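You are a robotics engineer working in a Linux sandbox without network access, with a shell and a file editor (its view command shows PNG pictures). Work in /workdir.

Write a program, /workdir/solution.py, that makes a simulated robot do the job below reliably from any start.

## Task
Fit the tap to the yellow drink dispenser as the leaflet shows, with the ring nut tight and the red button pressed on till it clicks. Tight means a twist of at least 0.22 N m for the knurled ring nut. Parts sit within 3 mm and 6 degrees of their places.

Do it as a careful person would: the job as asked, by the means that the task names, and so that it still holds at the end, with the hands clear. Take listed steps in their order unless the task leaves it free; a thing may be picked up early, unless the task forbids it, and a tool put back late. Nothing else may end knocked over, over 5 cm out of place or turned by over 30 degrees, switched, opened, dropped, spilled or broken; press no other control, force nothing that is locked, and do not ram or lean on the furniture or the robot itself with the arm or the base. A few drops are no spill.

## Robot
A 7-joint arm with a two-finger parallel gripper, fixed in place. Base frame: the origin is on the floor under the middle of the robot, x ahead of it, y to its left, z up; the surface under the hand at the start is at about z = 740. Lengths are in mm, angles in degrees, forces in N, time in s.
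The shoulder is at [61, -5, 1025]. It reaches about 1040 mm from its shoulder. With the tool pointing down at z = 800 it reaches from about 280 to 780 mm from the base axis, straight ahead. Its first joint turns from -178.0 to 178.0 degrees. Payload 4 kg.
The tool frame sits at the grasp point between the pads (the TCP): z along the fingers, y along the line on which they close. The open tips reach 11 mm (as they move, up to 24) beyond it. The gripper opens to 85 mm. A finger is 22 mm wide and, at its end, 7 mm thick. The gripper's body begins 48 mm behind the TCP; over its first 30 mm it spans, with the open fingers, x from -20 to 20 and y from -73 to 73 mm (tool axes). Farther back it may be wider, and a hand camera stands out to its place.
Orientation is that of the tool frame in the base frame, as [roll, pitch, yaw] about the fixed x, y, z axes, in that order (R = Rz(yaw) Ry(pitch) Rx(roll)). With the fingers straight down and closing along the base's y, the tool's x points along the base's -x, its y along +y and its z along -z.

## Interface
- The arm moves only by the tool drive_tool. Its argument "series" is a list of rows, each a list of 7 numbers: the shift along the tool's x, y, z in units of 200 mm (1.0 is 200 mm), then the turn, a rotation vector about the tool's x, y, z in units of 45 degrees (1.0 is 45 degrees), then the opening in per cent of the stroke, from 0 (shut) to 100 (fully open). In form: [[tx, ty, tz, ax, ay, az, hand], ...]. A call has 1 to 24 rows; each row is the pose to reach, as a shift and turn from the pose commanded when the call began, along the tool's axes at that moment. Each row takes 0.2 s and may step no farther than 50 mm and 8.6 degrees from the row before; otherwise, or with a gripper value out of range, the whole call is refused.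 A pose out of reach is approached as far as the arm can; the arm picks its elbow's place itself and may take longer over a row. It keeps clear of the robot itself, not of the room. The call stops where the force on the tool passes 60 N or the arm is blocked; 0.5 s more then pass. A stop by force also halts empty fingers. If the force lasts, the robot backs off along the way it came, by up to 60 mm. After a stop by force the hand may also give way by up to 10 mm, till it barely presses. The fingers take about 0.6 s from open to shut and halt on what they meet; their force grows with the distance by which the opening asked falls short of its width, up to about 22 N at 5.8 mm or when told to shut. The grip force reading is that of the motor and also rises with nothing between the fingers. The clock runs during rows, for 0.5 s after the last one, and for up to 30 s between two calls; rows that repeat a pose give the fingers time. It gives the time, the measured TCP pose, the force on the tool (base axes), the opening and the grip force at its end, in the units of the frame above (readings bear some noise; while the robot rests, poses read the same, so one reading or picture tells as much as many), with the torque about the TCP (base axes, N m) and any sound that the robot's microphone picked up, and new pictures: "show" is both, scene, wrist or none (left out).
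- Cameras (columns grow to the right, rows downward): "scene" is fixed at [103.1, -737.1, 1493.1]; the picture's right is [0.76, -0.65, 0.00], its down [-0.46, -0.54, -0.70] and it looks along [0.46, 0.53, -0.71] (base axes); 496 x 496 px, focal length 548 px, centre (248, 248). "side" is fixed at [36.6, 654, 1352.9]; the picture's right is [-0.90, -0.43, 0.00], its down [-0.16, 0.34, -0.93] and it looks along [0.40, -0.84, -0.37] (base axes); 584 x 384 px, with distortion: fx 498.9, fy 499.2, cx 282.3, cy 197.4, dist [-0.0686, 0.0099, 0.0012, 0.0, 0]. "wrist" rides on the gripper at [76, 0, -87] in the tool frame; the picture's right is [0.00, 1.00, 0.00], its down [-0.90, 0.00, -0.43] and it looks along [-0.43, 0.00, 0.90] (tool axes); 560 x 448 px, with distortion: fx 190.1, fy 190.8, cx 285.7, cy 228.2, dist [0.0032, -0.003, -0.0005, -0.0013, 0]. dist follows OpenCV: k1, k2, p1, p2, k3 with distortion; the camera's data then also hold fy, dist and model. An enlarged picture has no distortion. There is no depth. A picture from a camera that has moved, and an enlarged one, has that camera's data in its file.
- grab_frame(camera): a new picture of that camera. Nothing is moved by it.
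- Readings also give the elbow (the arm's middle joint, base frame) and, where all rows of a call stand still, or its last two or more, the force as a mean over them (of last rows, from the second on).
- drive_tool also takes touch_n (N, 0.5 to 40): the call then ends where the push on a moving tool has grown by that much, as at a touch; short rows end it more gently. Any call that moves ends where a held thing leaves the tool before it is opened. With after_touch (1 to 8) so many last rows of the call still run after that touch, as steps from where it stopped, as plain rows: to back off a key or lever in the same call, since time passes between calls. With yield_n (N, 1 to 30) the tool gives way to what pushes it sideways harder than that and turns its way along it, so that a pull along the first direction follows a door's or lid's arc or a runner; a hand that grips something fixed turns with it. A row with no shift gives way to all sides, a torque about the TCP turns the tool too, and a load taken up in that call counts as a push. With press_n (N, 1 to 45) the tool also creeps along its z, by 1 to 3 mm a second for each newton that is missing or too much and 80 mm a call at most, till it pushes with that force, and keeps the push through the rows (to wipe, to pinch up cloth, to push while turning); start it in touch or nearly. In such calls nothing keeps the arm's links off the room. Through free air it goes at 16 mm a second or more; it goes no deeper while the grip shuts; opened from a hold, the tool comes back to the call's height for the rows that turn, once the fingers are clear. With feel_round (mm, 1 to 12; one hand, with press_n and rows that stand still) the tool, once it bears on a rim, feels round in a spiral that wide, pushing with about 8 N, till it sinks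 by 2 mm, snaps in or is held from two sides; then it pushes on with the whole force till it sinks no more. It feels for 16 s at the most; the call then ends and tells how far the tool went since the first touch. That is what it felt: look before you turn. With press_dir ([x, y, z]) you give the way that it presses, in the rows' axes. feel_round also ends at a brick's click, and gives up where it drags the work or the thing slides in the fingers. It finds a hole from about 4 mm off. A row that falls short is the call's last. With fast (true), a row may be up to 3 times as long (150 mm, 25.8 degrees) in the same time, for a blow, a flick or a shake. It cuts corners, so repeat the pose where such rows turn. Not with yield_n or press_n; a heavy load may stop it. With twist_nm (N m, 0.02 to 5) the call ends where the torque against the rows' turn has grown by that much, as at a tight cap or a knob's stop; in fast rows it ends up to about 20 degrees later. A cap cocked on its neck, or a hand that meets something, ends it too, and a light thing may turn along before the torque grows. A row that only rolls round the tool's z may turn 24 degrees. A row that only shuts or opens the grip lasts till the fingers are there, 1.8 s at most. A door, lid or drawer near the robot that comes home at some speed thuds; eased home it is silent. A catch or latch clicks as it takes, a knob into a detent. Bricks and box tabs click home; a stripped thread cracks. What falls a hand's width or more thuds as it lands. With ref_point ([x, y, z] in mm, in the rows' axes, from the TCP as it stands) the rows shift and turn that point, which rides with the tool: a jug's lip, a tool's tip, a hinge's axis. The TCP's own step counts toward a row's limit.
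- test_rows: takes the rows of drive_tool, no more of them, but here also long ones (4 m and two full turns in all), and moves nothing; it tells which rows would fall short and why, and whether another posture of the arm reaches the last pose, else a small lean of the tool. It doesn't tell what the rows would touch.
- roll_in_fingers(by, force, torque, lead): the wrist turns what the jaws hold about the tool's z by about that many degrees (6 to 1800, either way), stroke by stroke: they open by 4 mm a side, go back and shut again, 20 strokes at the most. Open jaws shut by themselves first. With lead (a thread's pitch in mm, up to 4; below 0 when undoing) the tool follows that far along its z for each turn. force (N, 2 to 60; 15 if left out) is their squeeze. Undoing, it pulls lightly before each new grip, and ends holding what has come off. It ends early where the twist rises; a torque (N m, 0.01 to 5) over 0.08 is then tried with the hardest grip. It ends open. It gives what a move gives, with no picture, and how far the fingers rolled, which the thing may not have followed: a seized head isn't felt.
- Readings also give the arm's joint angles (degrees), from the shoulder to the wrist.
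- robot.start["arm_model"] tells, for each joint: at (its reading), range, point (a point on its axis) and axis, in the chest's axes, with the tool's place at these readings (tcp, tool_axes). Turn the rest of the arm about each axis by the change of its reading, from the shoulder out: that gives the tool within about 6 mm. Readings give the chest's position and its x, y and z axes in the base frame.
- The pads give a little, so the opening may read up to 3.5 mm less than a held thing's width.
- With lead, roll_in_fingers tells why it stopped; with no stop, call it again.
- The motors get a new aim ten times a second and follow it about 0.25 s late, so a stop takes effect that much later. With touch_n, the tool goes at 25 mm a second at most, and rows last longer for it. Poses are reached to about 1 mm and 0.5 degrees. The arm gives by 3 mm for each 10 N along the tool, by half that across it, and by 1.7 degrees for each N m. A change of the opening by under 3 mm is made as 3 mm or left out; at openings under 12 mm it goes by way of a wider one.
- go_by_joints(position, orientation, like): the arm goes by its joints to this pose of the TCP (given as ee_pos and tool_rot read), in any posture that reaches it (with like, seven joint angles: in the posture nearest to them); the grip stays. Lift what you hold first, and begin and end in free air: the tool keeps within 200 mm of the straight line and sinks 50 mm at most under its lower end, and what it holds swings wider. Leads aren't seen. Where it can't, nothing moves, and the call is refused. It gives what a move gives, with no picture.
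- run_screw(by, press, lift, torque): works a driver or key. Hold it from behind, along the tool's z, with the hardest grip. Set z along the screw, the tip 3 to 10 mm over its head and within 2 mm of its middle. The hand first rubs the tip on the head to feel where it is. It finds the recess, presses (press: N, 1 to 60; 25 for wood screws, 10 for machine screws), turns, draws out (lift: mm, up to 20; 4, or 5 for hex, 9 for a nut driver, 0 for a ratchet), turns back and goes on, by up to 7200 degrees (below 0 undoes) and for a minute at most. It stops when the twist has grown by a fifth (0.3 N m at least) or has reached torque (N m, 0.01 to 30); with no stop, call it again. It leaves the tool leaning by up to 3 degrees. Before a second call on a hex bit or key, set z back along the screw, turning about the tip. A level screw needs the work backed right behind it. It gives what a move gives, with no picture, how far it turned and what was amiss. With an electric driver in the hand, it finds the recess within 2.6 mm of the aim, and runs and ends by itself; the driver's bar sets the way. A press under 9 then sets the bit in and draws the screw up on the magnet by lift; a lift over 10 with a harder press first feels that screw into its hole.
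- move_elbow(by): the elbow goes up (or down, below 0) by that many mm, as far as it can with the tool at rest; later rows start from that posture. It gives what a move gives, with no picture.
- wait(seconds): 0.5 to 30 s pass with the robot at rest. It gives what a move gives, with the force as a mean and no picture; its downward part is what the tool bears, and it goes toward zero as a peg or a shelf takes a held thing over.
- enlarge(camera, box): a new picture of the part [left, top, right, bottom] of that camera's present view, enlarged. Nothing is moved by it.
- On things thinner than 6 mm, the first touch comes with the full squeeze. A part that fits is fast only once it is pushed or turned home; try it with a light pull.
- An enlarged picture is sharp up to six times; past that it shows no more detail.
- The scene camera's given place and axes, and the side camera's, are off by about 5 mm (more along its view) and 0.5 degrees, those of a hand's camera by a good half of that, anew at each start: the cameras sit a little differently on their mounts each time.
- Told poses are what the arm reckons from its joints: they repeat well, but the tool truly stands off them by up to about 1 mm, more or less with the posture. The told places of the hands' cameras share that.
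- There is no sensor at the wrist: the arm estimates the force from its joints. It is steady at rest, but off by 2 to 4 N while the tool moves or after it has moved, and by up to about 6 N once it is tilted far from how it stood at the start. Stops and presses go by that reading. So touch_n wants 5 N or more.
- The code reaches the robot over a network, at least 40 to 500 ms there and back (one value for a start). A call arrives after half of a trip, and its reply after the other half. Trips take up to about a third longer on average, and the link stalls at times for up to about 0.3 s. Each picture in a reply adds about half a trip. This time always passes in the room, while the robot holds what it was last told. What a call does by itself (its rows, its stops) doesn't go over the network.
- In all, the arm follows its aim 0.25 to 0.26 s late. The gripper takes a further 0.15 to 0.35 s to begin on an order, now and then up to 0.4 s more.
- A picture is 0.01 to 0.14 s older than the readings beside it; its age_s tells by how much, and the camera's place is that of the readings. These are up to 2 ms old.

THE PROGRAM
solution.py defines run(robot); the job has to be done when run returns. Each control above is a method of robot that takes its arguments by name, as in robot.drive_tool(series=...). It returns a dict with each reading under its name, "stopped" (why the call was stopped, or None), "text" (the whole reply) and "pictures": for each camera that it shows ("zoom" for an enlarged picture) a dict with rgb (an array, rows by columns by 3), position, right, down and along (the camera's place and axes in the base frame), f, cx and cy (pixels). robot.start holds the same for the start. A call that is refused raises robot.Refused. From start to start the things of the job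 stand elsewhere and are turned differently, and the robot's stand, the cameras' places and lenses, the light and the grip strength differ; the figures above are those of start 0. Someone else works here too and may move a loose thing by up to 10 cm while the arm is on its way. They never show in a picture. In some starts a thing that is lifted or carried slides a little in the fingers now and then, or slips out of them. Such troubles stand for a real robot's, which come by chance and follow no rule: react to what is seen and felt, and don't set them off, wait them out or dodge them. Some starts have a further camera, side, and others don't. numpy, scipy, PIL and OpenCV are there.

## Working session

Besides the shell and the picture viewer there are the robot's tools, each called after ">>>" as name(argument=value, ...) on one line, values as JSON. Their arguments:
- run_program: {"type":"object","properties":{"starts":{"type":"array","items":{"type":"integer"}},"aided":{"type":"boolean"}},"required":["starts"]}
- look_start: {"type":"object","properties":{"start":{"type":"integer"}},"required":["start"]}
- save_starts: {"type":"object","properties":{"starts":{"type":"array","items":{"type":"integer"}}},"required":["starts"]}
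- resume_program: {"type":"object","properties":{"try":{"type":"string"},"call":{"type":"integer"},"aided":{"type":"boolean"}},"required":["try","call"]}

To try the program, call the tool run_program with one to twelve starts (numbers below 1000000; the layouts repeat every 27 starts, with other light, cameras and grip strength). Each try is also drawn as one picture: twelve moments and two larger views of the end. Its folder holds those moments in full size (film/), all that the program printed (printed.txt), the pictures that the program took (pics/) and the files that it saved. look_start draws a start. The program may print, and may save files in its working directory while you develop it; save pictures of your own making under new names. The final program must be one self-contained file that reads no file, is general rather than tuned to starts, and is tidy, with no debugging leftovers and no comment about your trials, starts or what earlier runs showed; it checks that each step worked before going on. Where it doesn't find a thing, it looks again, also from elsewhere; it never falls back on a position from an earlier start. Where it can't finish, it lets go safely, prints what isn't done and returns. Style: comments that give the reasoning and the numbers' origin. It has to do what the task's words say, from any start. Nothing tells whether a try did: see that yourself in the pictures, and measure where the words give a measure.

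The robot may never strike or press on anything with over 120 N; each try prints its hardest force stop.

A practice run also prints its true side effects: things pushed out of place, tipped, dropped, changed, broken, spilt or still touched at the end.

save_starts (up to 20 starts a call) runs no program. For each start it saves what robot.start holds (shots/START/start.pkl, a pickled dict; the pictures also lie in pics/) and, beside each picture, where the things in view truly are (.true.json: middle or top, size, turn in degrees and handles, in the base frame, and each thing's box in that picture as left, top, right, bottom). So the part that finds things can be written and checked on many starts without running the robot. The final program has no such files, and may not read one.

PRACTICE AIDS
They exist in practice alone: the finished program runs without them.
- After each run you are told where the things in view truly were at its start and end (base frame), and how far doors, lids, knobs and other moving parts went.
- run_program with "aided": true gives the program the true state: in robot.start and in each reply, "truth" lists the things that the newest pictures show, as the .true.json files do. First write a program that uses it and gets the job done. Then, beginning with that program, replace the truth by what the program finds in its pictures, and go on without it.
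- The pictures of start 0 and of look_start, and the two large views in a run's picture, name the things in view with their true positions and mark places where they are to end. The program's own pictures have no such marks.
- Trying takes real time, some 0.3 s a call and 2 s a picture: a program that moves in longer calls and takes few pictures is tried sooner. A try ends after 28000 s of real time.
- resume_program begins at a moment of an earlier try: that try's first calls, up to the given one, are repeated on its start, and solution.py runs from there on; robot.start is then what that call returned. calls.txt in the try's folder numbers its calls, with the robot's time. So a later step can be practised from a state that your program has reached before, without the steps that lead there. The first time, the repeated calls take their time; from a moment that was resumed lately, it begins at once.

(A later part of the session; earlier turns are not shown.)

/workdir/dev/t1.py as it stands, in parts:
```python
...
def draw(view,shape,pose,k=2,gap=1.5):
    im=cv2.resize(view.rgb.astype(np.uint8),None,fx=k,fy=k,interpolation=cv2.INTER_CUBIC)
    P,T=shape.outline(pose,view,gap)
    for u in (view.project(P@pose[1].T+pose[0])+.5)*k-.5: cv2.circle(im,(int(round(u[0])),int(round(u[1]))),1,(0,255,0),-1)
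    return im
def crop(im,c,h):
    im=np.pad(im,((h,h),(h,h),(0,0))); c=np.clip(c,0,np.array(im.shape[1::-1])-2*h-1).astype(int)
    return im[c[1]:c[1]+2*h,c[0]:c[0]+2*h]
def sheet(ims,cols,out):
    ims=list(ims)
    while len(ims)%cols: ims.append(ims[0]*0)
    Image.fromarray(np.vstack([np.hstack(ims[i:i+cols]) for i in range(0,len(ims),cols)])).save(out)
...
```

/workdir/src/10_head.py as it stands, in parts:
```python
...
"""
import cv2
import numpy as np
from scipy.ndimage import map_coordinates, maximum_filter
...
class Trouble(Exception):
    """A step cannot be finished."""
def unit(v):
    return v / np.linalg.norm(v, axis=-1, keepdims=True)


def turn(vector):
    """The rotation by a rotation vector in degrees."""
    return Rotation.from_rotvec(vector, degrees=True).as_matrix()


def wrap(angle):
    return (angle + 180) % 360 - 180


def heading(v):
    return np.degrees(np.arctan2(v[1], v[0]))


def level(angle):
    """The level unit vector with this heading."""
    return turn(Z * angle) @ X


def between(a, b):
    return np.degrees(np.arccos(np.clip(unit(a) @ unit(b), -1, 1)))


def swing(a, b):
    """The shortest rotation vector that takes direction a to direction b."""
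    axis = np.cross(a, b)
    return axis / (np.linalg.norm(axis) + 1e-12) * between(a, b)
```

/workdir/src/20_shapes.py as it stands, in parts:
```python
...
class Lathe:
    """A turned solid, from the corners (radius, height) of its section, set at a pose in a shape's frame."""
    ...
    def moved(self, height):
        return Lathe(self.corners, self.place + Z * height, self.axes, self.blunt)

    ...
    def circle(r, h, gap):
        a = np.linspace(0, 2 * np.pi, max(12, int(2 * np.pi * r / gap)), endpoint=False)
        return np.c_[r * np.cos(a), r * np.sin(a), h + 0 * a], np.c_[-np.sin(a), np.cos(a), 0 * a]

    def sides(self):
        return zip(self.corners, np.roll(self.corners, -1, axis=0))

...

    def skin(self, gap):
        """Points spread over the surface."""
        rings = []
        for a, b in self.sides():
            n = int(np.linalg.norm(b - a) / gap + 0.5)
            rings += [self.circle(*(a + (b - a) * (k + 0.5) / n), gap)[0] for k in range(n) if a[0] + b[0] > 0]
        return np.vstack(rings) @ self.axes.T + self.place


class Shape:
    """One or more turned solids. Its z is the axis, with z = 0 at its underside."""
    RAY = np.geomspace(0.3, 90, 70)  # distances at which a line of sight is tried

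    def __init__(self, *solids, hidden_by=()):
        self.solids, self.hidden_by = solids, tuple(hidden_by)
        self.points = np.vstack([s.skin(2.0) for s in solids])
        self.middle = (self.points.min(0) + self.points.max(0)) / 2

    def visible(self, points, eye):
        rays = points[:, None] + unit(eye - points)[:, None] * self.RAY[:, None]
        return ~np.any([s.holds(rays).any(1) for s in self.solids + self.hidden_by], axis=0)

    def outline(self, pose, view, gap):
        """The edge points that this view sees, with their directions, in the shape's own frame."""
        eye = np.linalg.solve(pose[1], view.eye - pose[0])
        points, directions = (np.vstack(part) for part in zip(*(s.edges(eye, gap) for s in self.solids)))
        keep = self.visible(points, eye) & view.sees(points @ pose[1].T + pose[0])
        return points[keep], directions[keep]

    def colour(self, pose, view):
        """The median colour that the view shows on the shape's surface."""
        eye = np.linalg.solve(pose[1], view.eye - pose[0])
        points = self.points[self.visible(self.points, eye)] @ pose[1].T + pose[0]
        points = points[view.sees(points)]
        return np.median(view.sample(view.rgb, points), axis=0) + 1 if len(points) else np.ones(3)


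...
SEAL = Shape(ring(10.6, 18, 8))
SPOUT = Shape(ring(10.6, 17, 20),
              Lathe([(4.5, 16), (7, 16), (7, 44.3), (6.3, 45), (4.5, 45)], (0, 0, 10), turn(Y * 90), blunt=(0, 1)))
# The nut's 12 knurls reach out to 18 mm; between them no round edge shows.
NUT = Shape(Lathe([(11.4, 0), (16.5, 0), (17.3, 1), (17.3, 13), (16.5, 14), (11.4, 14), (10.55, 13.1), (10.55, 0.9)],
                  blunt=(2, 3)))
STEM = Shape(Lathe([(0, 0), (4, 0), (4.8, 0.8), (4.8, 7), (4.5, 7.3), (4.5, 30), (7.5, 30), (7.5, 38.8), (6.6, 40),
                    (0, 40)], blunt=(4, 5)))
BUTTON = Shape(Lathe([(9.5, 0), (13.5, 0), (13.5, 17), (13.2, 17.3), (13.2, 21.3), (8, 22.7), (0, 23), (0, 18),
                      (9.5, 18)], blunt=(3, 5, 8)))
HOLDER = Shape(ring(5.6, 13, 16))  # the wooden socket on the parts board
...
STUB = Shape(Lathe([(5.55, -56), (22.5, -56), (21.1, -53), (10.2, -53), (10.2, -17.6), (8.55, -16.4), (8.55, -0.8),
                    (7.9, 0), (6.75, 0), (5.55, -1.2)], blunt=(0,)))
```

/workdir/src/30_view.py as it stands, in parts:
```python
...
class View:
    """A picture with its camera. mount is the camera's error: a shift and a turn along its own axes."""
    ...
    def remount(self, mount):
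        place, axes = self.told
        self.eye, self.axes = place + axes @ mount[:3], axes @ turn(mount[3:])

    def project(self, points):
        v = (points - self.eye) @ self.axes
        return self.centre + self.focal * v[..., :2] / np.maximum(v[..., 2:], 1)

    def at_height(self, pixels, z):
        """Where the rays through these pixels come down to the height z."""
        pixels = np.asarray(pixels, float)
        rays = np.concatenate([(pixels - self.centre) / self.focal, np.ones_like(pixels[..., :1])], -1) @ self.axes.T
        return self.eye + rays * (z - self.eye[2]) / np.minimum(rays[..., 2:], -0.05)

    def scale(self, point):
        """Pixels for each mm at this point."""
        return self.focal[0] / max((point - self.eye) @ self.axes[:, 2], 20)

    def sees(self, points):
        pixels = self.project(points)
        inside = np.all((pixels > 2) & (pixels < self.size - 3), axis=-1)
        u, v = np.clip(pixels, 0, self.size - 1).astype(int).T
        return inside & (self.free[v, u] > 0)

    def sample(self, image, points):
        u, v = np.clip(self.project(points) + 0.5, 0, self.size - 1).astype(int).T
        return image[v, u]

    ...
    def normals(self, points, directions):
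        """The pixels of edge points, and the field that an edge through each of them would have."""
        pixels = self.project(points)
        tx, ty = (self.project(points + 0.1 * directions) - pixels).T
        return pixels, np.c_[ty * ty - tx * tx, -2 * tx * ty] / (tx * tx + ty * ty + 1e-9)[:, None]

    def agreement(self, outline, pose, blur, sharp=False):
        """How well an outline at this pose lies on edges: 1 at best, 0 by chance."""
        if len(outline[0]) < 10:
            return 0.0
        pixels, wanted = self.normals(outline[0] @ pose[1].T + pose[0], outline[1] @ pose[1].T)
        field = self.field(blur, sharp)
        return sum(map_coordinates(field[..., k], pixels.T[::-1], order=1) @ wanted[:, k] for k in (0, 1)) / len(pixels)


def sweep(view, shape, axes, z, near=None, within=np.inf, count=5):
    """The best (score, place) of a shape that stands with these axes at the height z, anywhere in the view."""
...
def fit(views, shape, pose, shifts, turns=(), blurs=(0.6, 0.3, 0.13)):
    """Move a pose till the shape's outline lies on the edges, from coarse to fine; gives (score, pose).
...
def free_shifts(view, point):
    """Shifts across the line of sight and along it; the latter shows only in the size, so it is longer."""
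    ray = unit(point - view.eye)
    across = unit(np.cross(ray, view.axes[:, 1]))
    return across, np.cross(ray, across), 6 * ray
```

View /tmp/a.png

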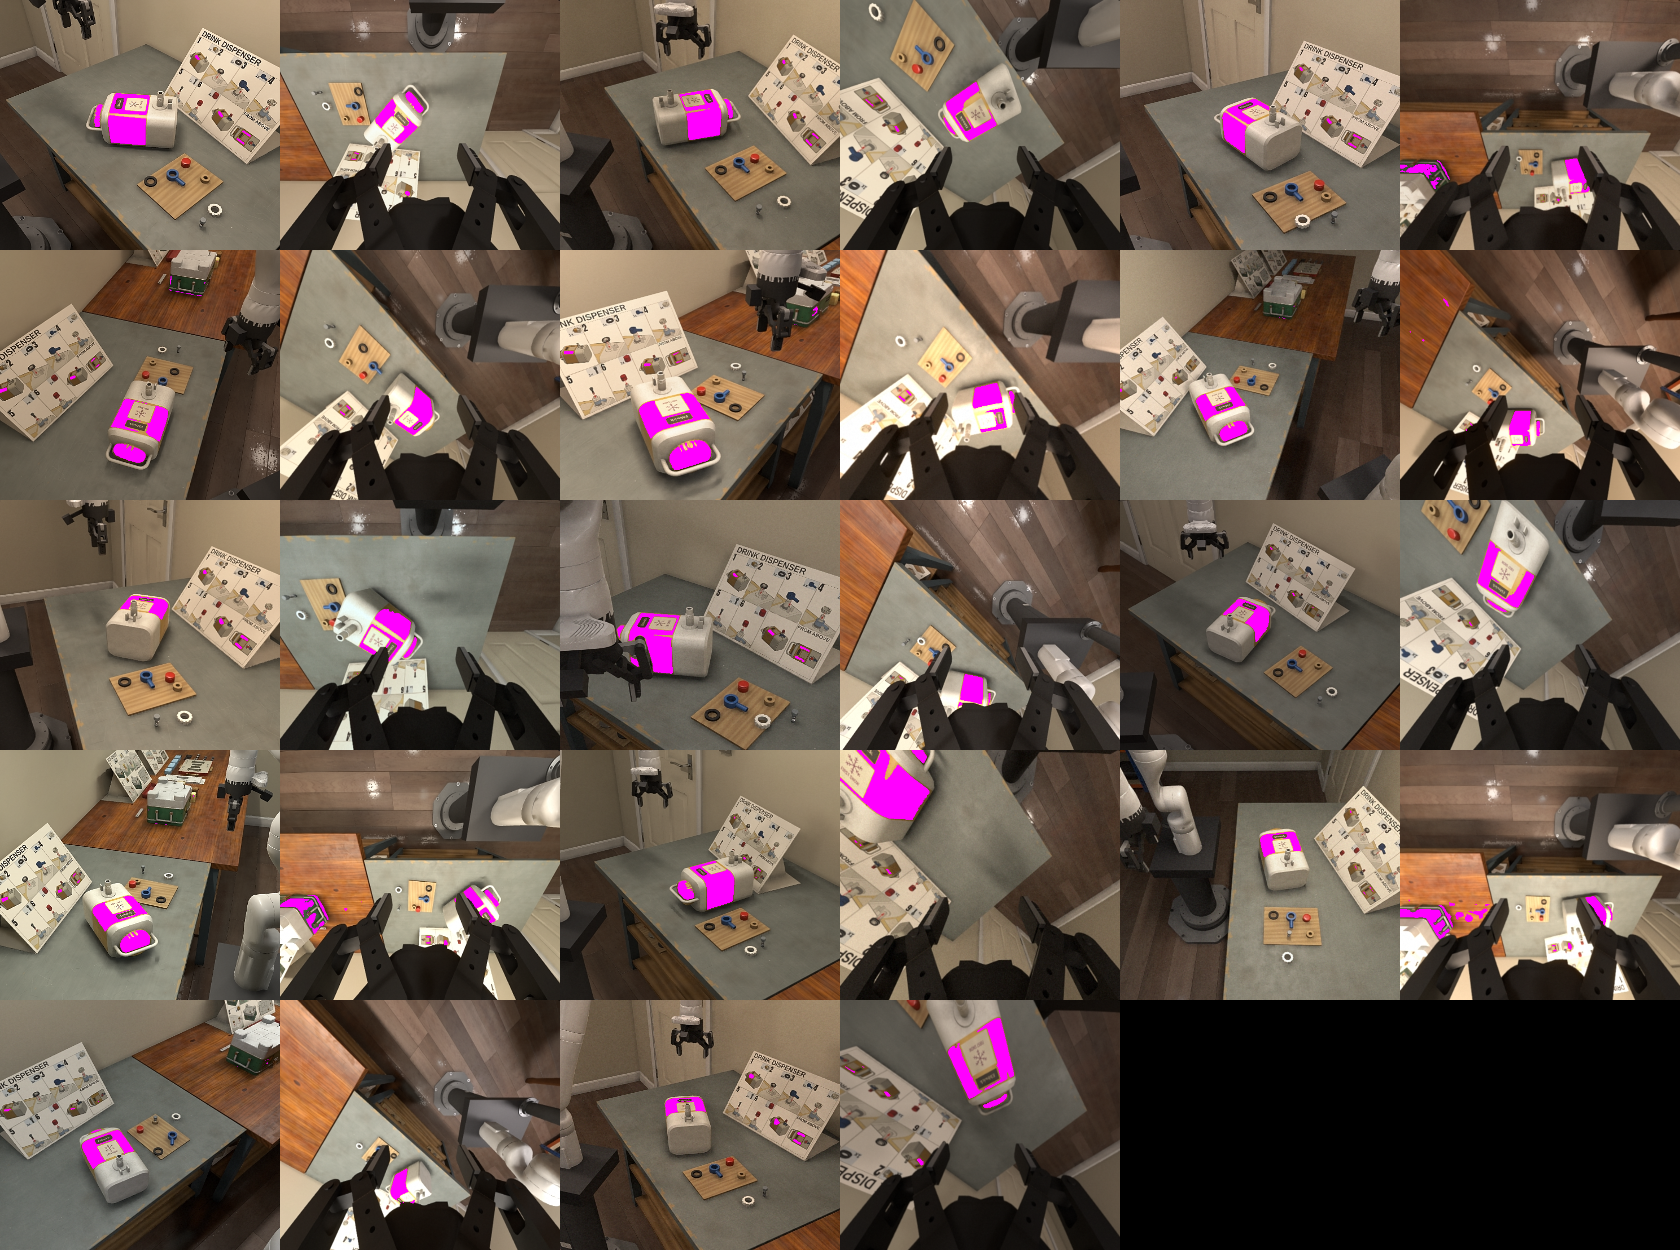

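```bash
cd /workdir; cat > src/40_arm.py <<'E'
# ---------------------------------------------------------------------------------------------------- the arm

def tip(opening):
    """How far the fingertips reach beyond the TCP. They swing on an arc; measured by touching the table."""
    return np.interp(opening, (15, 27, 36, 50, 65, 85), (23.9, 23.5, 22.7, 20.3, 17.7, 11))


def hand_boxes(opening):
    """The hand as boxes [low corner, high corner] in the tool frame: pads, links and palm, then wrist and camera."""
    y, z = opening / 2, tip(opening)
    finger = np.array([[(-11, y, z - 38), (11, y + 7.5, z)], [(-15, y, -50), (15, y + 32, z - 36)]])
    body = [[(-20, -73, -90), (20, 73, -48)], [(-46, -46, -320), (46, 46, -68)], [(40, -28, -125), (104, 28, -66)]]
    return np.concatenate([finger, np.sort(finger * [1, -1, 1], axis=1), body])


def corners(box):
    return np.array([(x, y, z) for x in box[:, 0] for y in box[:, 1] for z in box[:, 2]])


def pointing_down(yaw):
    """The tool's axes with the fingers straight down and the camera on the side of this heading."""
    return turn(Z * yaw) @ np.diag([1.0, -1, -1])


class Arm:
    """The arm with its hand and hand camera."""
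    CAMERA = np.array([76.0, 0, -87])  # the camera's told place in the tool frame
    WRIST = 309.5  # from the TCP back to the wrist's bend, by the arm's model
    REACH = 724  # the wrist gets 735 from the shoulder; the rest keeps the elbow bent
    TWIST = 158  # the last joint ends at 175, and close to that the tool drifts off its line

    def __init__(self, robot):
        self.robot, start = robot, robot.start
        self.shoulder = np.array(start['chest position']) + np.array(start['arm_model']['point'][0]) * [1, 1, 0]
        self.drift = np.zeros(3)  # the camera's told place is steadier than the TCP's, so it corrects that
        self.mount = np.zeros(6)
        self.opening = 85
        self.read(start)
        self.aim = self.pose
        self.lens = View(start['pictures']['wrist'])
        self.camera_axes = self.pose[1].T @ self.lens.axes

    def read(self, reply):
        self.reply = reply
        self.pose = (np.array(reply['ee_pos']) + self.drift,
                     Rotation.from_euler('xyz', reply['tool_rot'], degrees=True).as_matrix())
        self.width, self.push = reply['gripper_width'], reply['wrist_force'][2]

    def polar(self, pose):
        """A pose as the arm meets it: azimuth, radius, height, the last joint's twist, and two angles of lean."""
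        away = pose[0] - self.shoulder
        axes = turn(-Z * heading(away)) @ pose[1]
        lean = swing(-Z, axes[:, 2])
        return np.array([heading(away), np.hypot(*away[:2]), pose[0][2], heading(turn(-lean) @ axes[:, 0]), *lean[:2]])

    def reaches(self, pose):
        return np.linalg.norm(pose[0] - self.WRIST * pose[1][:, 2] - self.shoulder) <= self.REACH

    def suits(self, pose):
        return self.reaches(pose) and abs(self.polar(pose)[3]) <= self.TWIST

    def from_polar(self, azimuth, radius, z, twist, sideways=0, inward=0):
        """The pose with these figures. If it is out of reach the fingers lean outward, which draws the wrist in."""
        place = self.shoulder * [1, 1, 0] + radius * level(azimuth) + Z * z
        for extra in np.arange(0, 40, 0.5):
            pose = place, turn(Z * azimuth) @ turn([sideways, inward - extra, 0]) @ pointing_down(twist)
            if self.reaches(pose):
                break
        return pose

    def leg(self, start, goal, step):
        """Poses from start to goal, round the base and never through the last joint's end."""
        a, b = self.polar(start), self.polar(goal)
        count = 1
        while True:
            path = [start] + [self.from_polar(*(a + (b - a) * k / count)) for k in range(1, count + 1)]
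            # A row may turn by 8.6 degrees at most.
            excess = max(max(np.linalg.norm(q[0] - p[0]) / step, np.linalg.norm(turn_from(p[1], q[1])) / 8.3)
                         for p, q in zip(path, path[1:]))
            if excess <= 1:
                return path[1:]
            count = int(np.ceil(count * excess))

    def move(self, *goals, step=45, **options):
        """Go through these poses. False if something stopped the tool on the way."""
        path = [self.aim]
        for goal in goals:
            path += self.leg(path[-1], goal, step)
        path = path[1:] + path[-1:]  # a last row at rest lets the arm catch up
        for first in range(0, len(path), 20):  # 20 rows stay under half a turn
            poses = path[first:first + 20]
            place, axes = self.aim
            rows = [[*(p - place) @ axes / 200, *turn_from(axes, a) @ axes / 45, self.opening / 0.85] for p, a in poses]
            self.read(self.robot.drive_tool(series=np.array(rows).tolist(), **options))
            if self.reply['stopped'] or 'out of reach' in self.reply['text']:
                self.aim = self.pose
                return False
            self.aim = poses[-1]
        if abs(self.push) < 4:
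            # What the robot aims at isn't told. In free air, reckon part of any miss to that, so none builds up.
            self.aim = (self.aim[0] + 0.4 * (self.pose[0] - self.aim[0]),
                        turn(0.4 * turn_from(self.aim[1], self.pose[1])) @ self.aim[1])
        return True

    def shift(self, vector, **options):
        return self.move((self.aim[0] + vector, self.aim[1]), **options)

    def settle(self, goal):
        """The joints stick by about half a millimetre, so go on until the readings agree."""
        for _ in range(4):
            if not self.move(goal) or np.linalg.norm((self.pose[0] - goal[0])[:2]) < 0.4:
                break

    def feel(self, goal, force=6, step=3):
        """Go gently toward a pose. True if the tool met something on the way."""
        return not self.move(goal, step=step, touch_n=force)

    def travel(self, goal, height):
        """Up to this height, across, and down to the goal. False if something stopped the tool."""
        ends = [(np.array([*p[:2], max(p[2], height)]), axes) for p, axes in (self.aim, goal)]
        return self.move(*ends, goal)

    def grip(self, opening):
        self.opening = opening
        self.read(self.robot.drive_tool(series=[[0, 0, 0, 0, 0, 0, opening / 0.85]] * 2))

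    def unfold(self, goal):
        """Go to a pose with the elbow up and the forearm untwisted, so that the last joint reads the twist."""
        self.shift(Z * max(0, goal[0][2] - self.aim[0][2]))
        azimuth, _, _, twist = self.polar(goal)[:4]
        try:
            self.read(self.robot.go_by_joints(
                position=goal[0].tolist(), like=[azimuth, 15, 0, 80, 0, 85, twist],
                orientation=Rotation.from_matrix(goal[1]).as_euler('xyz', degrees=True).tolist()))
            self.aim = self.pose
        except self.robot.Refused:
            self.move(goal)

    def look(self, point, span, blockers=()):
        """An enlarged view round a point, span mm wide there. Things behind the blockers are left out."""
        place, axes = self.pose
        lens = self.lens
        lens.eye, lens.axes = place + axes @ self.CAMERA, axes @ self.camera_axes
        half = np.clip(span * lens.scale(point) / lens.size[0], 1 / 6, 1) * lens.size / 2
        middle = np.clip(lens.project(point), half, lens.size - half)
        box = np.round(np.r_[middle - half, middle + half]).astype(int).tolist()
        picture = self.robot.enlarge(camera='wrist', box=box)['pictures']['zoom']
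        change = picture['position'] - lens.eye
        self.drift = self.drift + change
        self.pose, self.aim = (place + change, axes), (self.aim[0] + change, self.aim[1])
        fingers = [placed(self.pose, corners(box)) for box in hand_boxes(self.width)[:5]]
        return View(picture, self.mount, fingers + list(blockers))

    def above(self, point, z):
        """The pose at the height z from which the camera looks down on this point, past the fingers."""
        azimuth, radius = self.polar((point, pointing_down(0)))[:2]
        # Nearer than 300 the arm meets itself; farther than 640 the hand would come over the leaflet.
        return self.from_polar(azimuth, np.clip(radius - 40, 300, 640), z, 0)


E
python - <<'E'
import re
p='/workdir/src/10_head.py'; s=open(p).read()
s=s.replace('''def wrap(angle):''','''def turn_from(a, b):
    """The rotation vector that takes the axes a to the axes b."""
    return Rotation.from_matrix(b @ a.T).as_rotvec(degrees=True)


def placed(pose, points):
    """Points given in a frame that stands at this pose."""
    return points @ pose[1].T + pose[0]


def wrap(angle):''')
open(p,'w').write(s)
p='/workdir/src/20_shapes.py'; s=open(p).read()
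s=s.replace("view.sees(points @ pose[1].T + pose[0])","view.sees(placed(pose, points))").replace("points = self.points[self.visible(self.points, eye)] @ pose[1].T + pose[0]","points = placed(pose, self.points[self.visible(self.points, eye)])")
s=s.replace("Lathe([(4.5, 16), (7, 16), (7, 44.3), (6.3, 45), (4.5, 45)]","Lathe([(4.5, 16), (6.1, 16), (6.1, 44.4), (5.5, 45), (4.5, 45)]")
open(p,'w').write(s)
p='/workdir/src/30_view.py'; s=open(p).read()
s=s.replace("self.normals(outline[0] @ pose[1].T + pose[0], outline[1] @ pose[1].T)","self.normals(placed(pose, outline[0]), outline[1] @ pose[1].T)")
open(p,'w').write(s)
E
cat > dev/t3.py <<'E'
exec(open('/workdir/dev/t1.py').read().split("if __name__")[0])
L=pickle.load(open('runs/003_start0/log.pkl','rb')); mount=pickle.load(open('/tmp/x.pkl','rb'))[4:]
ims=[]
for l in L:
    if l['name'].startswith('spout'):
        v=View(l['zoom'],mount); ax=turn(Z*-90); c=sweep(v,SPOUT,ax,748)
        s,pose=fit([v],SPOUT,(c[0][1],ax),free_shifts(v,c[0][1]),[Z*2]); print(s,pose[0],heading(pose[1][:,0]),SPOUT.colour(pose,v))
        ims.append(crop(draw(v,SPOUT,pose,3),3*v.project(pose[0]+pose[1]@SPOUT.middle),480))
sheet(ims,2,'/tmp/a.png')
E
python dev/t3.py
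```

```text
0.8749471175802123 [ 491.7  -409.35  749.89] -90.055425762954 [43. 53. 62.]
0.8858915730821264 [ 492.75 -409.33  749.98] -89.2019591814614 [41. 53. 59.]
```

View /tmp/a.png

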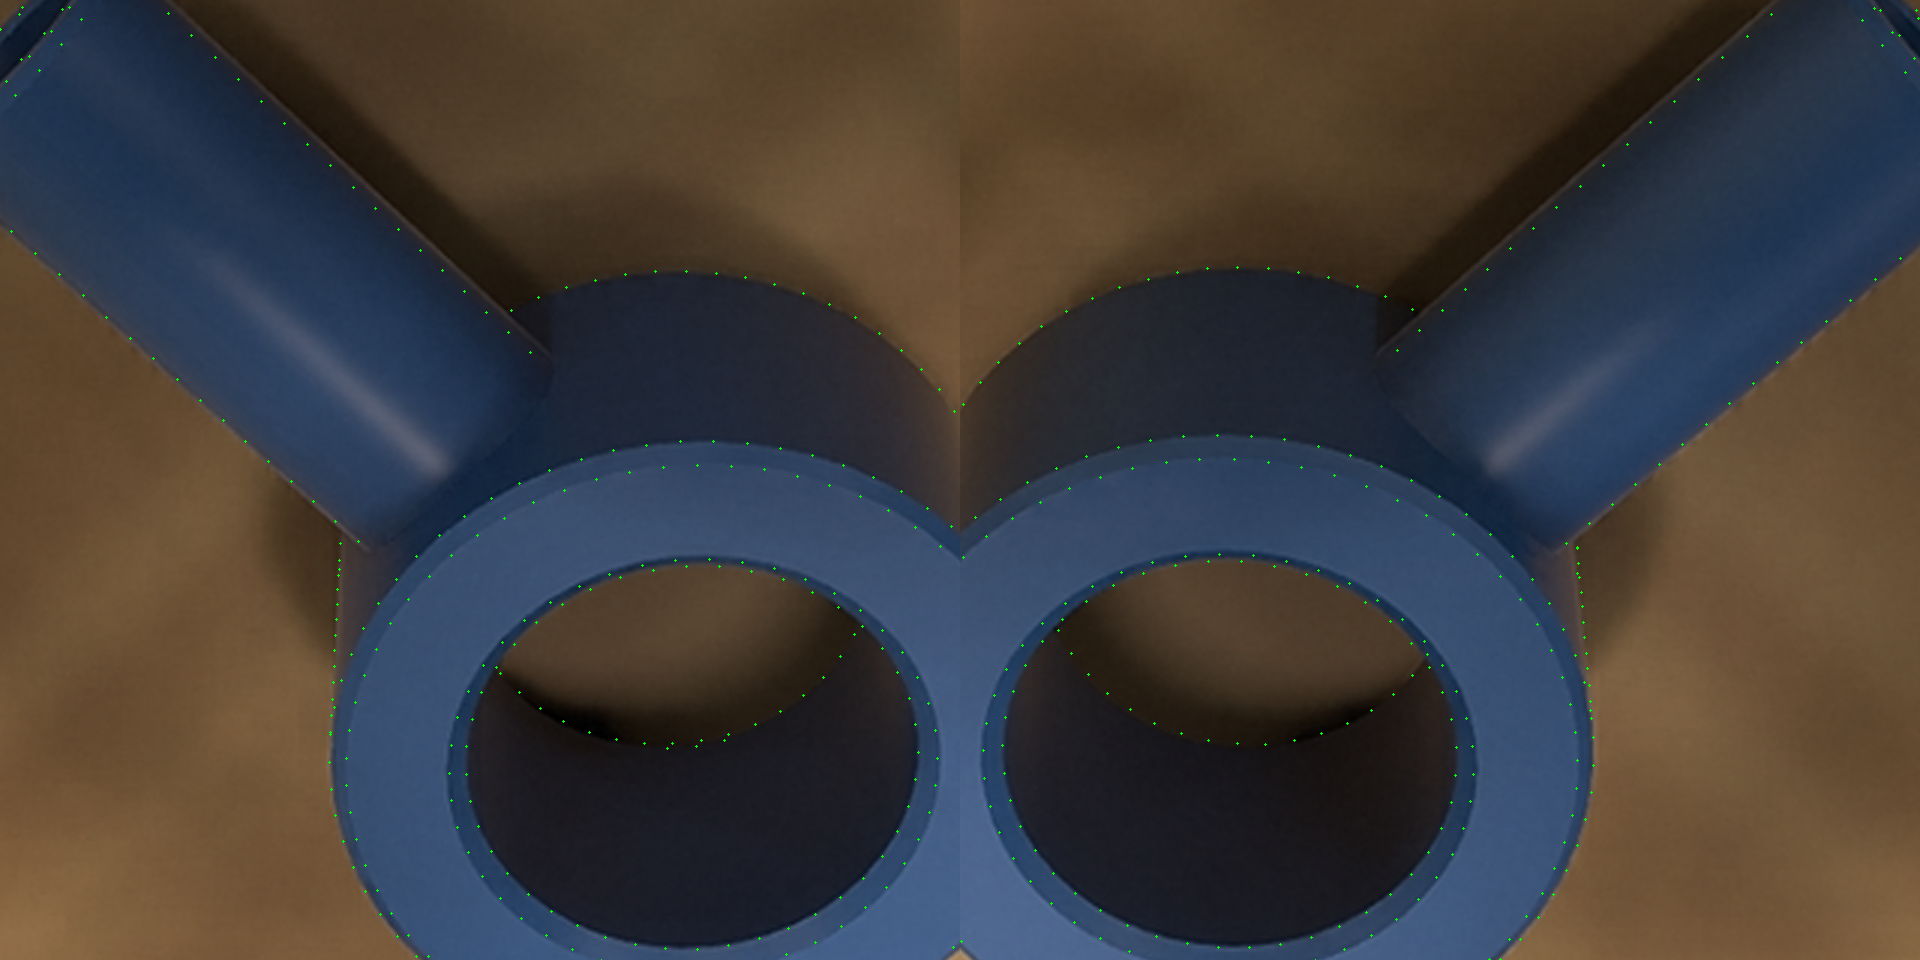

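```bash
cd /workdir; ls runs/012_start0/pics | head -8; cat runs/012_start0/pics/*zoom.json | head -c 600; echo; head -5 runs/012_start0/calls.txt; df -h /workdir | tail -1
python - <<'E'
p='/workdir/src/20_shapes.py'; s=open(p).read()
s=s.replace("(6.1, 16), (6.1, 44.4), (5.5, 45)","(6.5, 16), (6.5, 44.3), (5.8, 45)")
a=s.index("    def skin(self, gap):"); b=s.index("class Shape:")
s=s[:a]+'''    def skin(self, gap):
        """Points spread over the surface, with their outward normals."""
        rings = []
        for a, b in self.sides():
            count, (dr, dh) = int(np.linalg.norm(b - a) / gap + 0.5), unit(b - a)
            for k in range(count if a[0] + b[0] > 0 else 0):
                points, tangents = self.circle(*(a + (b - a) * (k + 0.5) / count), gap)
                rings.append((points, np.cross(tangents, Z) * dh - Z * dr))
        points, normals = (np.vstack(part) for part in zip(*rings))
        return points @ self.axes.T + self.place, normals @ self.axes.T


'''+s[b:]
s=s.replace("        self.points = np.vstack([s.skin(2.0) for s in solids])\n","        self.points, self.normals = (np.vstack(part) for part in zip(*(s.skin(2.0) for s in solids)))\n")
s=s.replace('''        """The median colour that the view shows on the shape's surface."""''','''        """The median colour of the surfaces that face the camera."""''')
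s=s.replace("points = placed(pose, self.points[self.visible(self.points, eye)])","points = self.points[self.normals @ unit(eye) > 0.6]\n        points = placed(pose, points[self.visible(points, eye)])")
open(p,'w').write(s)
E
python dev/t3.py
cat > dev/t4.py <<'E'
exec(open('/workdir/dev/t1.py').read().split("if __name__")[0])
L=pickle.load(open('runs/003_start0/log.pkl','rb')); x=pickle.load(open('/tmp/x.pkl','rb')); print(x); mount=x[4:]
ims=[]
for l in L:
    if l['name'].startswith('stub'):
        v=View(l['pic'],mount); S=np.array([*x[:2],x[2]]); ax=turn(Z*-47)
        gx,gy=np.meshgrid(np.arange(-240,70,.5),np.arange(-90,90,.5))
        P=placed((S,ax),np.dstack([gx,gy,gx*0-56])); uv=v.project(P).astype(np.float32)
        im=cv2.remap(v.rgb,uv[...,0],uv[...,1],cv2.INTER_CUBIC).clip(0,255).astype(np.uint8)
        for xx in range(-240,70,20): im[:8,(xx+240)*2]=255
        im[:20,480]=(255,0,0)
        ims.append(im)
sheet(ims[:6],2,'/tmp/a.png')
E
python dev/t4.py
```

```text
073_wrist.json
073_wrist.png
074_zoom.json
074_zoom.png
083_wrist.json
083_wrist.png
084_zoom.json
084_zoom.png
{"position": [585.8, -324.1, 1097.2], "right": [-1.0, 0.0026, -0.003], "down": [0.001, 0.9024, 0.4309], "along": [0.0039, 0.4309, -0.9024], "f": 1061.9, "cx": 289.3, "cy": 257.2, "age_s": 0.101}{"position": [369.5, -557.9, 1106.9], "right": [-0.7656, 0.6434, 0.0003], "down": [0.5797, 0.6896, 0.4341], "along": [0.2791, 0.3326, -0.9008], "f": 1060.8, "cx": 289.0, "cy": 84.5, "age_s": 0.072}{"position": [537.8, -307.2, 1087.3], "right": [-0.7652, 0.6437, 0.0015], "down": [0.5806, 0.6892, 0.4334], "along": [0.2779, 0.3325, -0.9013], "f": 1061.9, "cx": 289.0, "cy": 123.4, "age_s": 0.1}{"position": 
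1 4.3 s drive_tool
2 6.2 s drive_tool
3 7.5 s drive_tool
4 9.8 s drive_tool
5 11.7 s drive_tool
/dev/vda        252G  1.7G   80G   2% /
0.8815940083934296 [ 491.68 -409.36  749.91] -90.37494177110489 [ 52.  71. 102.]
0.8787867228236974 [ 492.78 -409.37  750.03] -89.00380028125024 [48. 68. 99.]
[ 587.21 -247.38  939.      5.59   -1.36    1.45   -1.78    0.15   -0.32   -0.13]
```

View /tmp/a.png

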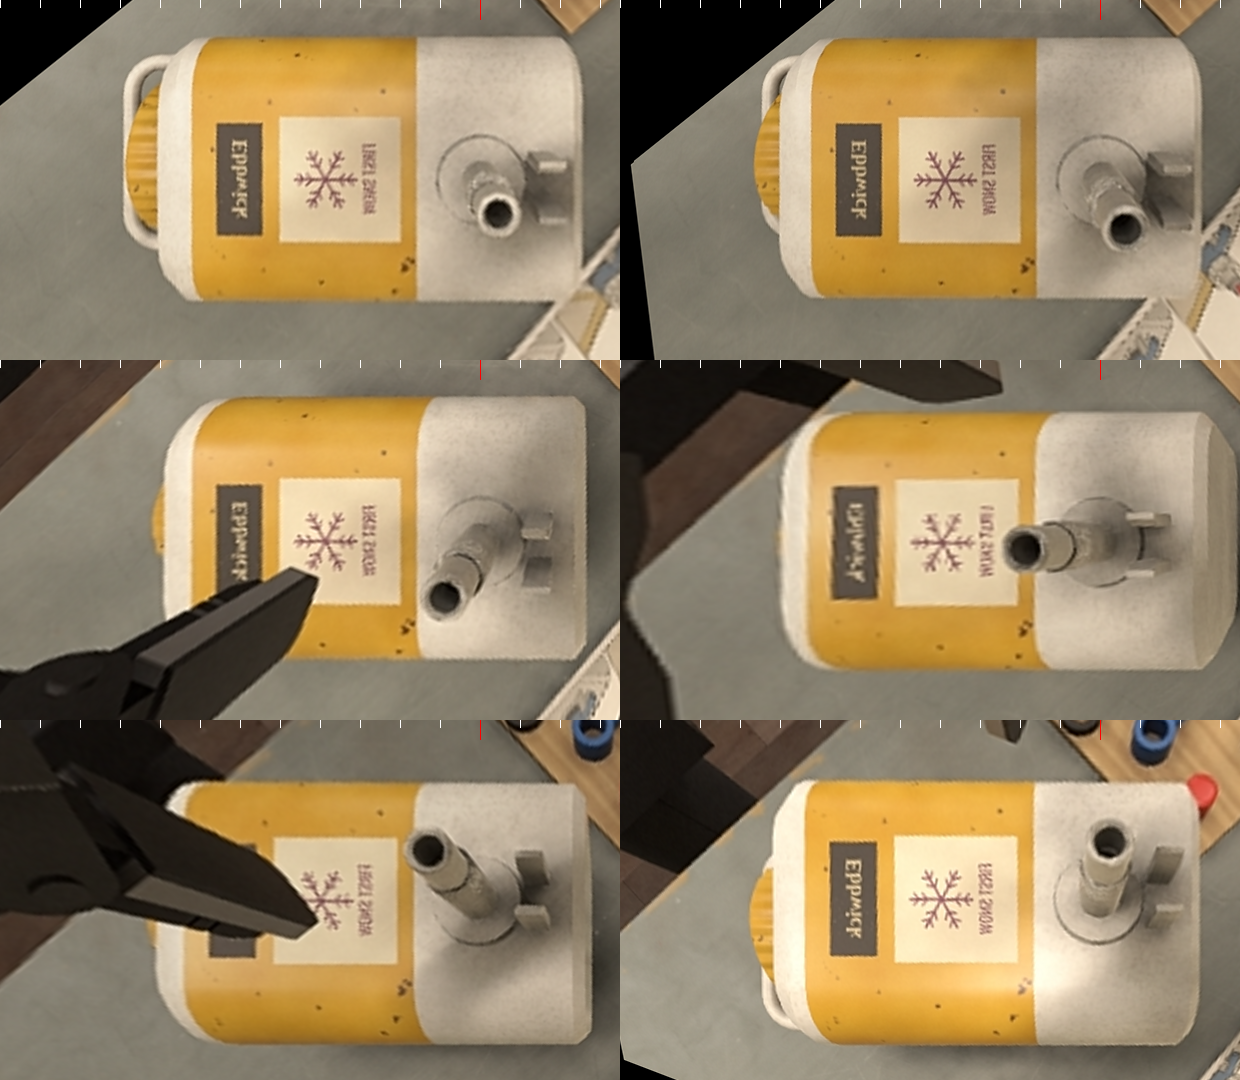

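```bash
cd /workdir; cat > src/50_bench.py <<'E'
# ---------------------------------------------------------------------------------------------------- the bench

def yellowness(view):
    """About 0.42 on the dispenser's band, under 0.3 on wood and near 0.1 on white."""
    r, g, b = np.moveaxis(cv2.GaussianBlur(view.rgb, (0, 0), 1.2), 2, 0)
    return (g - b) / (r + 15) * (r > g)


def yellow_middle(view, z):
    """The middle of the yellow band, taken to be at the height z, or None."""
    yellow = yellowness(view)
    points = view.at_height(np.argwhere(yellow > max(0.3, 0.75 * np.percentile(yellow, 99.7)))[:, ::-1], z)
    if len(points) < 100:
        return None
    # The leaflet's drawings are yellow too, but small.
    middle = np.median(points, axis=0)
    points = points[np.linalg.norm(points - middle, axis=1) < 140]
    return points.mean(0) if len(points) > 1500 * view.scale(middle) ** 2 else None


def band_side(view, top):
    """How much yellower the band is than the white round a stub at top, and the dispenser's axes that show it."""
    band = np.array([(x, y, DECK) for x in range(BAND[0] + 5, BAND[1], 4) for y in (-52, -46, -40, 40, 46, 52)])
    white = np.array([(x, y, DECK) for x in range(BAND[1] + 2, 44, 4) for y in range(-52, 53, 8)])
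    yellow = yellowness(view)
    poses = [(top, turn(Z * yaw)) for yaw in range(0, 360, 2)]
    contrast = [view.sample(yellow, placed(p, band)).mean() - view.sample(yellow, placed(p, white)).mean() for p in poses]
    return max(contrast), poses[np.argmax(contrast)][1]


def tint(colour, grey):
    """The name of a colour, judged against the table's grey, which takes out the light and the camera's cast."""
    r, g, b = colour / grey
    if r > 1.8 * g:
        return 'red'
    if b > 1.6 * r:
        return 'blue'
    if r > 1.35 * b and g > 0.5:
        return 'wood'
    return 'black' if g < 0.5 else 'plain'


class Bench:
    """What is known of the table: the dispenser, the parts on it, and the loose things."""

    def __init__(self, arm):
        self.arm = arm
        self.top = 740 - FLOOR  # the stub's height; a guess until it has been touched
        self.stub = None  # the pose of its top, with x toward the ribs
        self.fitted = {}  # the height, from that top, of each part that is on
        self.loose = {}  # the pose of each thing on the table

    @property
    def safe(self):
        """A height at which the hand passes over the tap with the stem, the longest part, hanging from it."""
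        return self.top + 88

    def fitted_solids(self):
        return [solid.moved(height) for part, height in self.fitted.items() for solid in part.shape.solids]

    def find_dispenser(self):
        """Find the yellow band, first with the scene camera and else from above, then the stub next to it."""
        arm = self.arm
        seen = yellow_middle(View(arm.robot.grab_frame(camera='scene')['pictures']['scene']), self.top - 80)
        spots = [arm.shoulder * [1, 1, 0] + 520 * level(azimuth) for azimuth in (-45, 0, 45, -90, 90)]
        for spot in ([] if seen is None else [seen]) + spots:
            spot[2] = self.top + DECK
            arm.unfold(arm.above(spot, self.top + 180))
            band = yellow_middle(arm.look(spot, 900), spot[2])
            if band is None:
                continue
            arm.move(arm.above(band, self.top + 180))
            view = arm.look(band, 440)
            found = []
            tap = Shape(*STUB.solids, *(s for s in self.fitted_solids() if not s.place[:2].any() and s.axes[2, 2] == 1))
            for score, place in sweep(view, tap, np.eye(3), self.top, band, 160, count=8):
                contrast, axes = band_side(view, place)
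                found.append((score + 2 * contrast, place, axes))
            for _, place, axes in sorted(found, key=lambda f: -f[0])[:2]:
                self.stub = place, axes
                if self.measure_stub(arm.look(place, 130), within=10):
                    return
        raise Trouble('the dispenser is not to be seen')

    def measure_stub(self, view, within=6):
        """Bring the stub's pose up to date from this view. False if it isn't near where it was."""
        place, axes = self.stub
        tap = Shape(*STUB.solids, *self.fitted_solids())
        # The fitted parts help to find the stub, but they have play on it, so the stub alone is measured.
        bare = tap if STEM_PART in self.fitted else Shape(*STUB.solids, hidden_by=self.fitted_solids())
        found = sweep(view, tap, axes, self.top, place, within, count=1)
        if not found:
            return False
        score, (place, _) = fit([view], bare, (found[0][1], axes), (X, Y), blurs=(0.3, 0.13))
        if score < 0.4:
            return False
        # The band's edge is square to the ribs and much longer than they are, so it tells the heading best.
        edge = np.array([(BAND[1], y, DECK) for y in np.arange(-46, 47)])
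        edge = edge[view.sees(placed((place, axes), edge))]
        outline, blur = (edge, np.tile(Y, (len(edge), 1))), max(0.7, 0.4 * view.scale(place))
        turned = [(place, turn(Z * angle) @ axes) for angle in np.arange(-25, 25, 0.25)]
        best = max(turned, key=lambda pose: view.agreement(outline, pose, blur, sharp=True))
        self.stub = best if view.agreement(outline, best, blur) > 0.4 else (place, axes)
        return True

    def calibrate(self):
        """Find how the hand camera truly sits: from every side it must show the stub in one and the same place."""
        arm = self.arm
        azimuth = heading(self.stub[0] - arm.shoulder)
        arm.grip(0)
        arm.settle((self.stub[0] + Z * 45, pointing_down(azimuth)))
        if not arm.feel((self.stub[0] + Z * 8, arm.aim[1])):
            raise Trouble('the stub is not where it was seen')
        self.top = self.stub[0][2] = arm.pose[0][2] - tip(0)
        arm.shift(Z * 18)
        arm.grip(60)
        views = []
        # Twist of the hand, and the stub's place from the TCP: where parts are held, where the stub is
        # measured later, and far off, which tells a turn of the camera from a shift.
        for twist, ahead, below in ((0, 0, 42), (120, 0, 42), (60, 62, 48), (0, 40, 170), (-60, 62, 48), (-120, 0, 42)):
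            axes = pointing_down(azimuth + twist)
            arm.move((self.stub[0] - axes @ (ahead, 0, below), axes))
            views.append(arm.look(self.stub[0] - Z * 15, 90))
        tap = Shape(*STUB.solids)
        for within in (10, 2, 1):
            sights = []
            for view in views:
                for _, place in sweep(view, tap, self.stub[1], self.top, self.stub[0], within, count=1):
                    score, pose = fit([view], tap, (place, self.stub[1]), (X, Y), blurs=(0.3, 0.13))
                    sights += [(view, view.project(pose[0]))] * (score > 0.35)
            if len(sights) < 4:
                raise Trouble('the stub cannot be seen well enough to measure it')

            def misses(unknowns):
                top = np.array([*unknowns[6:], self.top])
                for view in views:
                    view.remount(unknowns[:6])
                # Sights agree to about 0.15 mm; the mount is told to about 3 mm and 0.3 degrees.
                return np.concatenate([(view.project(top) - pixel) / view.scale(top) / 0.15 for view, pixel in sights]
                                      + [unknowns[:3] / 3, unknowns[3:6] / 0.3])

            best = least_squares(misses, np.r_[arm.mount, self.stub[0][:2]], loss='soft_l1', f_scale=2).x
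            misses(best)
            arm.mount, self.stub = best[:6], (np.array([*best[6:], self.top]), self.stub[1])
        self.measure_stub(views[3])

    def look_down(self, point, span):
        """A view of the table, without what the dispenser and its tap hide."""
        return self.arm.look(point, span, [placed(self.stub, corners(box)) for box in DISPENSER])

    def spot(self, view, part, near=None, within=np.inf):
        """The best (score, pose) of a part that stands on the table or the board in this view, or None."""
        levels = self.top + FLOOR + np.array([0, BOARD])
        found = []
        for score, place in sweep(view, part.core, np.eye(3), levels.mean(), near, within, count=4):
            pose = place, np.eye(3)
            if score < 0.4 or tint(part.core.colour(pose, view), self.grey) != part.tint:
                continue
            turns = []
            if part.core is not part.shape:
                poses = [(place, turn(Z * yaw)) for yaw in range(0, 360, 5)]
                blur = 0.8 * view.scale(place)
                pose = max(poses, key=lambda p: view.agreement(part.shape.outline(p, view, 2.5), p, blur))
                turns = [Z * 2]
            ray = (place + part.core.middle - view.eye) / (place + part.core.middle - view.eye)[2]
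            found += [fit([view], part.shape, (place + ray * (z - place[2]), pose[1]), (X, Y), turns) for z in levels]
        best = max(found, key=lambda f: f[0], default=(0, None))
        return best if best[0] > 0.55 else None

    def survey(self, wanted):
        """Look over the table, outward from what has been found so far, until these things have been seen."""
        arm = self.arm
        azimuth = heading(self.stub[0] - arm.shoulder)
        spots = [arm.shoulder * [1, 1, 0] + radius * level(azimuth + np.degrees(along / radius)) + Z * (self.top + FLOOR)
                 for radius in (420, 570, 720) for along in range(-600, 601, 200)]
        while spots and any(part not in self.loose for part in wanted):
            middle = np.mean([pose[0] for pose in self.loose.values()] or [self.stub[0]], axis=0)
            spot = spots.pop(np.argmin([np.linalg.norm(s - middle) for s in spots]))
            arm.travel(arm.above(spot, self.safe + 12), self.safe)
            view = self.look_down(spot, 290)
            self.grey = self.table_grey(view)
            for part in wanted:
                found = part not in self.loose and self.spot(view, part)
                if found:
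                    self.loose[part] = found[1]

    def table_grey(self, view):
        pixels = view.rgb[view.free > 0][::7]
        return np.median(pixels, axis=0) + 1


E
cat >> src/20_shapes.py <<'E'
E
python - <<'E'
p='/workdir/src/20_shapes.py'; s=open(p).read()
s=s.rstrip('\n')+'''
# The dispenser, from the top of its stub, with x toward the ribs that take the spout's nozzle.
DECK, FLOOR = -56, -200  # its upper face, and the table
BAND = (-145, -32)  # the yellow band's ends
DISPENSER = np.array([[(-172, -72, FLOOR), (52, 72, DECK)],  # body
                      [(-224, -58, FLOOR), (-172, 58, DECK - 22)],  # cap and handle
                      [(-20, -20, DECK), (46, 20, 16)]])  # the room that the tap takes
BOARD = 8  # the parts board's thickness


@dataclass(eq=False)
class Part:
    name: str
    shape: Shape
    tint: str
    width: float  # across the grip
    hold: float = 0  # the fingertips' height over its underside when it is held
    seat: float = 0  # its underside's height from the stub's top when it is home
    core: Shape = None  # its round body, if that isn't all of it

    def __post_init__(self):
        self.core = self.core or self.shape


SEAL_PART = Part('seal', SEAL, 'black', 36, hold=1.2, seat=-53)
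SPOUT_PART = Part('spout', SPOUT, 'blue', 34, hold=5, seat=-45, core=Shape(SPOUT.solids[0]))
NUT_PART = Part('ring nut', NUT, 'plain', 36, hold=3.5, seat=-25)
STEM_PART = Part('valve stem', STEM, 'plain', 15, hold=32.5, seat=-30)
BUTTON_PART = Part('button', BUTTON, 'red', 27, hold=8.5, seat=-8)
PARTS = SEAL_PART, SPOUT_PART, NUT_PART, STEM_PART, BUTTON_PART
HOLDER_PART = Part('holder', HOLDER, 'wood', 26)


'''
open(p,'w').write(s)
p='/workdir/src/10_head.py'; s=open(p).read()
s=s.replace("import cv2\n","from dataclasses import dataclass\n\nimport cv2\n")
open(p,'w').write(s)
E
cat > dev/debug.py <<'E'


# ---- development wrapper (not part of the final program)
import pickle as _pk, time as _time, traceback as _tb
from PIL import Image as _Im
np.set_printoptions(suppress=True, precision=2, linewidth=200)
_LOG = []; _SHEET = []
def _name(shape):
    for n in ('SEAL', 'SPOUT', 'NUT', 'STEM', 'BUTTON', 'HOLDER'):
        if shape.solids[0] is globals()[n].solids[0]: return n.lower()
    return 'stub'
def _draw(view, shape, pose, text):
    s = view.scale(pose[0]); k = 3.2 / s
    c = view.project(pose[0] + pose[1] @ (shape.middle if _name(shape) != 'stub' else -Z * 15))
    M = np.array([[k, 0, 128 - k * c[0]], [0, k, 128 - k * c[1]]])
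    im = cv2.warpAffine(view.rgb.astype(np.uint8), M, (256, 256), flags=cv2.INTER_CUBIC)
    P, _ = shape.outline(pose, view, 3.0)
    for u in np.round(view.project(placed(pose, P)) @ M[:, :2].T + M[:, 2]).astype(int):
        if 0 <= u[0] < 256 and 0 <= u[1] < 256: im[u[1], u[0]] = (0, 255, 0)
    cv2.putText(im, text, (2, 12), 0, .42, (255, 255, 0), 1)
    _SHEET.append(im)
_fit = fit
def fit(views, shape, pose, *a, **k):
    s, p = _fit(views, shape, pose, *a, **k)
    v = views[0]
    if _QUIET[0] <= 0:
        _draw(v, shape, p, '%d %s %.2f z%.1f' % (getattr(v, 'n', -1), _name(shape), s, p[0][2]))
        print('    fit', getattr(v, 'n', -1), _name(shape), '%.2f' % s, p[0], 'tilt %.1f' % between(p[1][:, 2], Z), 'yaw %.1f' % heading(p[1][:, 0]))
    return s, p
_QUIET = [0]
_look = Arm.look
def _look2(self, point, span, blockers=()):
    v = _look(self, point, span, blockers); v.n = len(_LOG)
    _LOG.append(dict(picture=self.robot.last_zoom, mount=self.mount.copy(), free=cv2.imencode('.png', v.free)[1], pose=self.pose, width=self.width, point=np.array(point), truth=self.robot.last_truth))
    return v
Arm.look = _look2
class _Robot:
    def __init__(s, r): s.r = r; s.start = r.start; s.Refused = r.Refused; s.calls = 0; s.last_truth = None
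    def __getattr__(s, n):
        f = getattr(s.r, n)
        def g(**k):
            r = f(**k); s.calls += 1
            if n == 'enlarge':
                z = dict(r['pictures']['zoom']); z['rgb'] = cv2.imencode('.jpg', z['rgb'], [1, 97])[1]; s.last_zoom = z; s.last_truth = r.get('truth')
            elif 'ee_pos' in r:
                extra = [l[:110] for l in r['text'].split('\n') if l.split(':')[0] not in ('t', 'ee_pos', 'tool_rot', 'wrist_force', 'ft_torque', 'gripper_width', 'grasp_force', 'joint angles', 'elbow', 'chest position', 'chest axes', 'mean force') and not l.startswith('joints allow')]
                print('      #%d' % s.calls, n[:5], len(k.get('series', [])), r['t'], r['ee_pos'], r['tool_rot'], 'F', r['wrist_force'], 'Tz', r['ft_torque'][2], 'w', r['gripper_width'], r['grasp_force'], 'j7', r['joint angles'][6], *extra)
            return r
        return g
def _trace(cls, *names):
    for n in names:
        def wrap_(f, n=n):
            def g(self, *a, **k):
                print('  >', n, *[x.name for x in a if isinstance(x, Part)], '#%d' % self.arm.robot.calls)
                q = n in ('calibrate',); _QUIET[0] += q
                try: r = f(self, *a, **k)
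                finally: _QUIET[0] -= q
                if n in ('find_dispenser', 'calibrate', 'measure_stub'): print('  <', n, r, self.stub[0], '%.1f' % heading(self.stub[1][:, 0]), self.arm.mount if n == 'calibrate' else '')
                return r
            return g
        if hasattr(cls, n): setattr(cls, n, wrap_(getattr(cls, n)))
_trace(Bench, 'find_dispenser', 'calibrate', 'measure_stub', 'survey')
if 'Job' in globals(): _trace(Job, *[n for n in vars(Job) if not n.startswith('_') and callable(vars(Job)[n]) and n not in ('placements', 'obstacles')])
_run = run
def run(robot):
    t = _time.time(); r = _Robot(robot)
    try: _run(r)
    except Exception: print(_tb.format_exc())
    _pk.dump(_LOG, open('log.pkl', 'wb'))
    for i in range(0, len(_SHEET), 42):
        ims = _SHEET[i:i + 42]
        ims += [ims[0] * 0] * (-len(ims) % 7)
        _Im.fromarray(np.vstack([np.hstack(ims[j:j + 7]) for j in range(0, len(ims), 7)])).save('fits%d.jpg' % (i // 42), quality=90)
    print('END real %.0f s, %d calls, %d looks' % (_time.time() - t, r.calls, len(_LOG)))
E
cat > dev/e8.py <<'E'
def run(robot):
    arm=Arm(robot); b=Bench(arm)
    b.find_dispenser(); b.calibrate()
    b.survey(PARTS)
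    for p,pose in b.loose.items(): print(p.name,pose[0],round(heading(pose[1][:,0]),1))
    for p,pose in b.loose.items():
        arm.travel(arm.above(pose[0],b.safe+12),b.safe); b.look_down(pose[0],290)
E
cat > tools/build.sh <<'E'
cd /workdir; cat src/*.py "$@" > solution.py; python -m py_compile solution.py && wc -l solution.py
E
sh tools/build.sh dev/e8.py dev/debug.py
```

```text
780 solution.py
```

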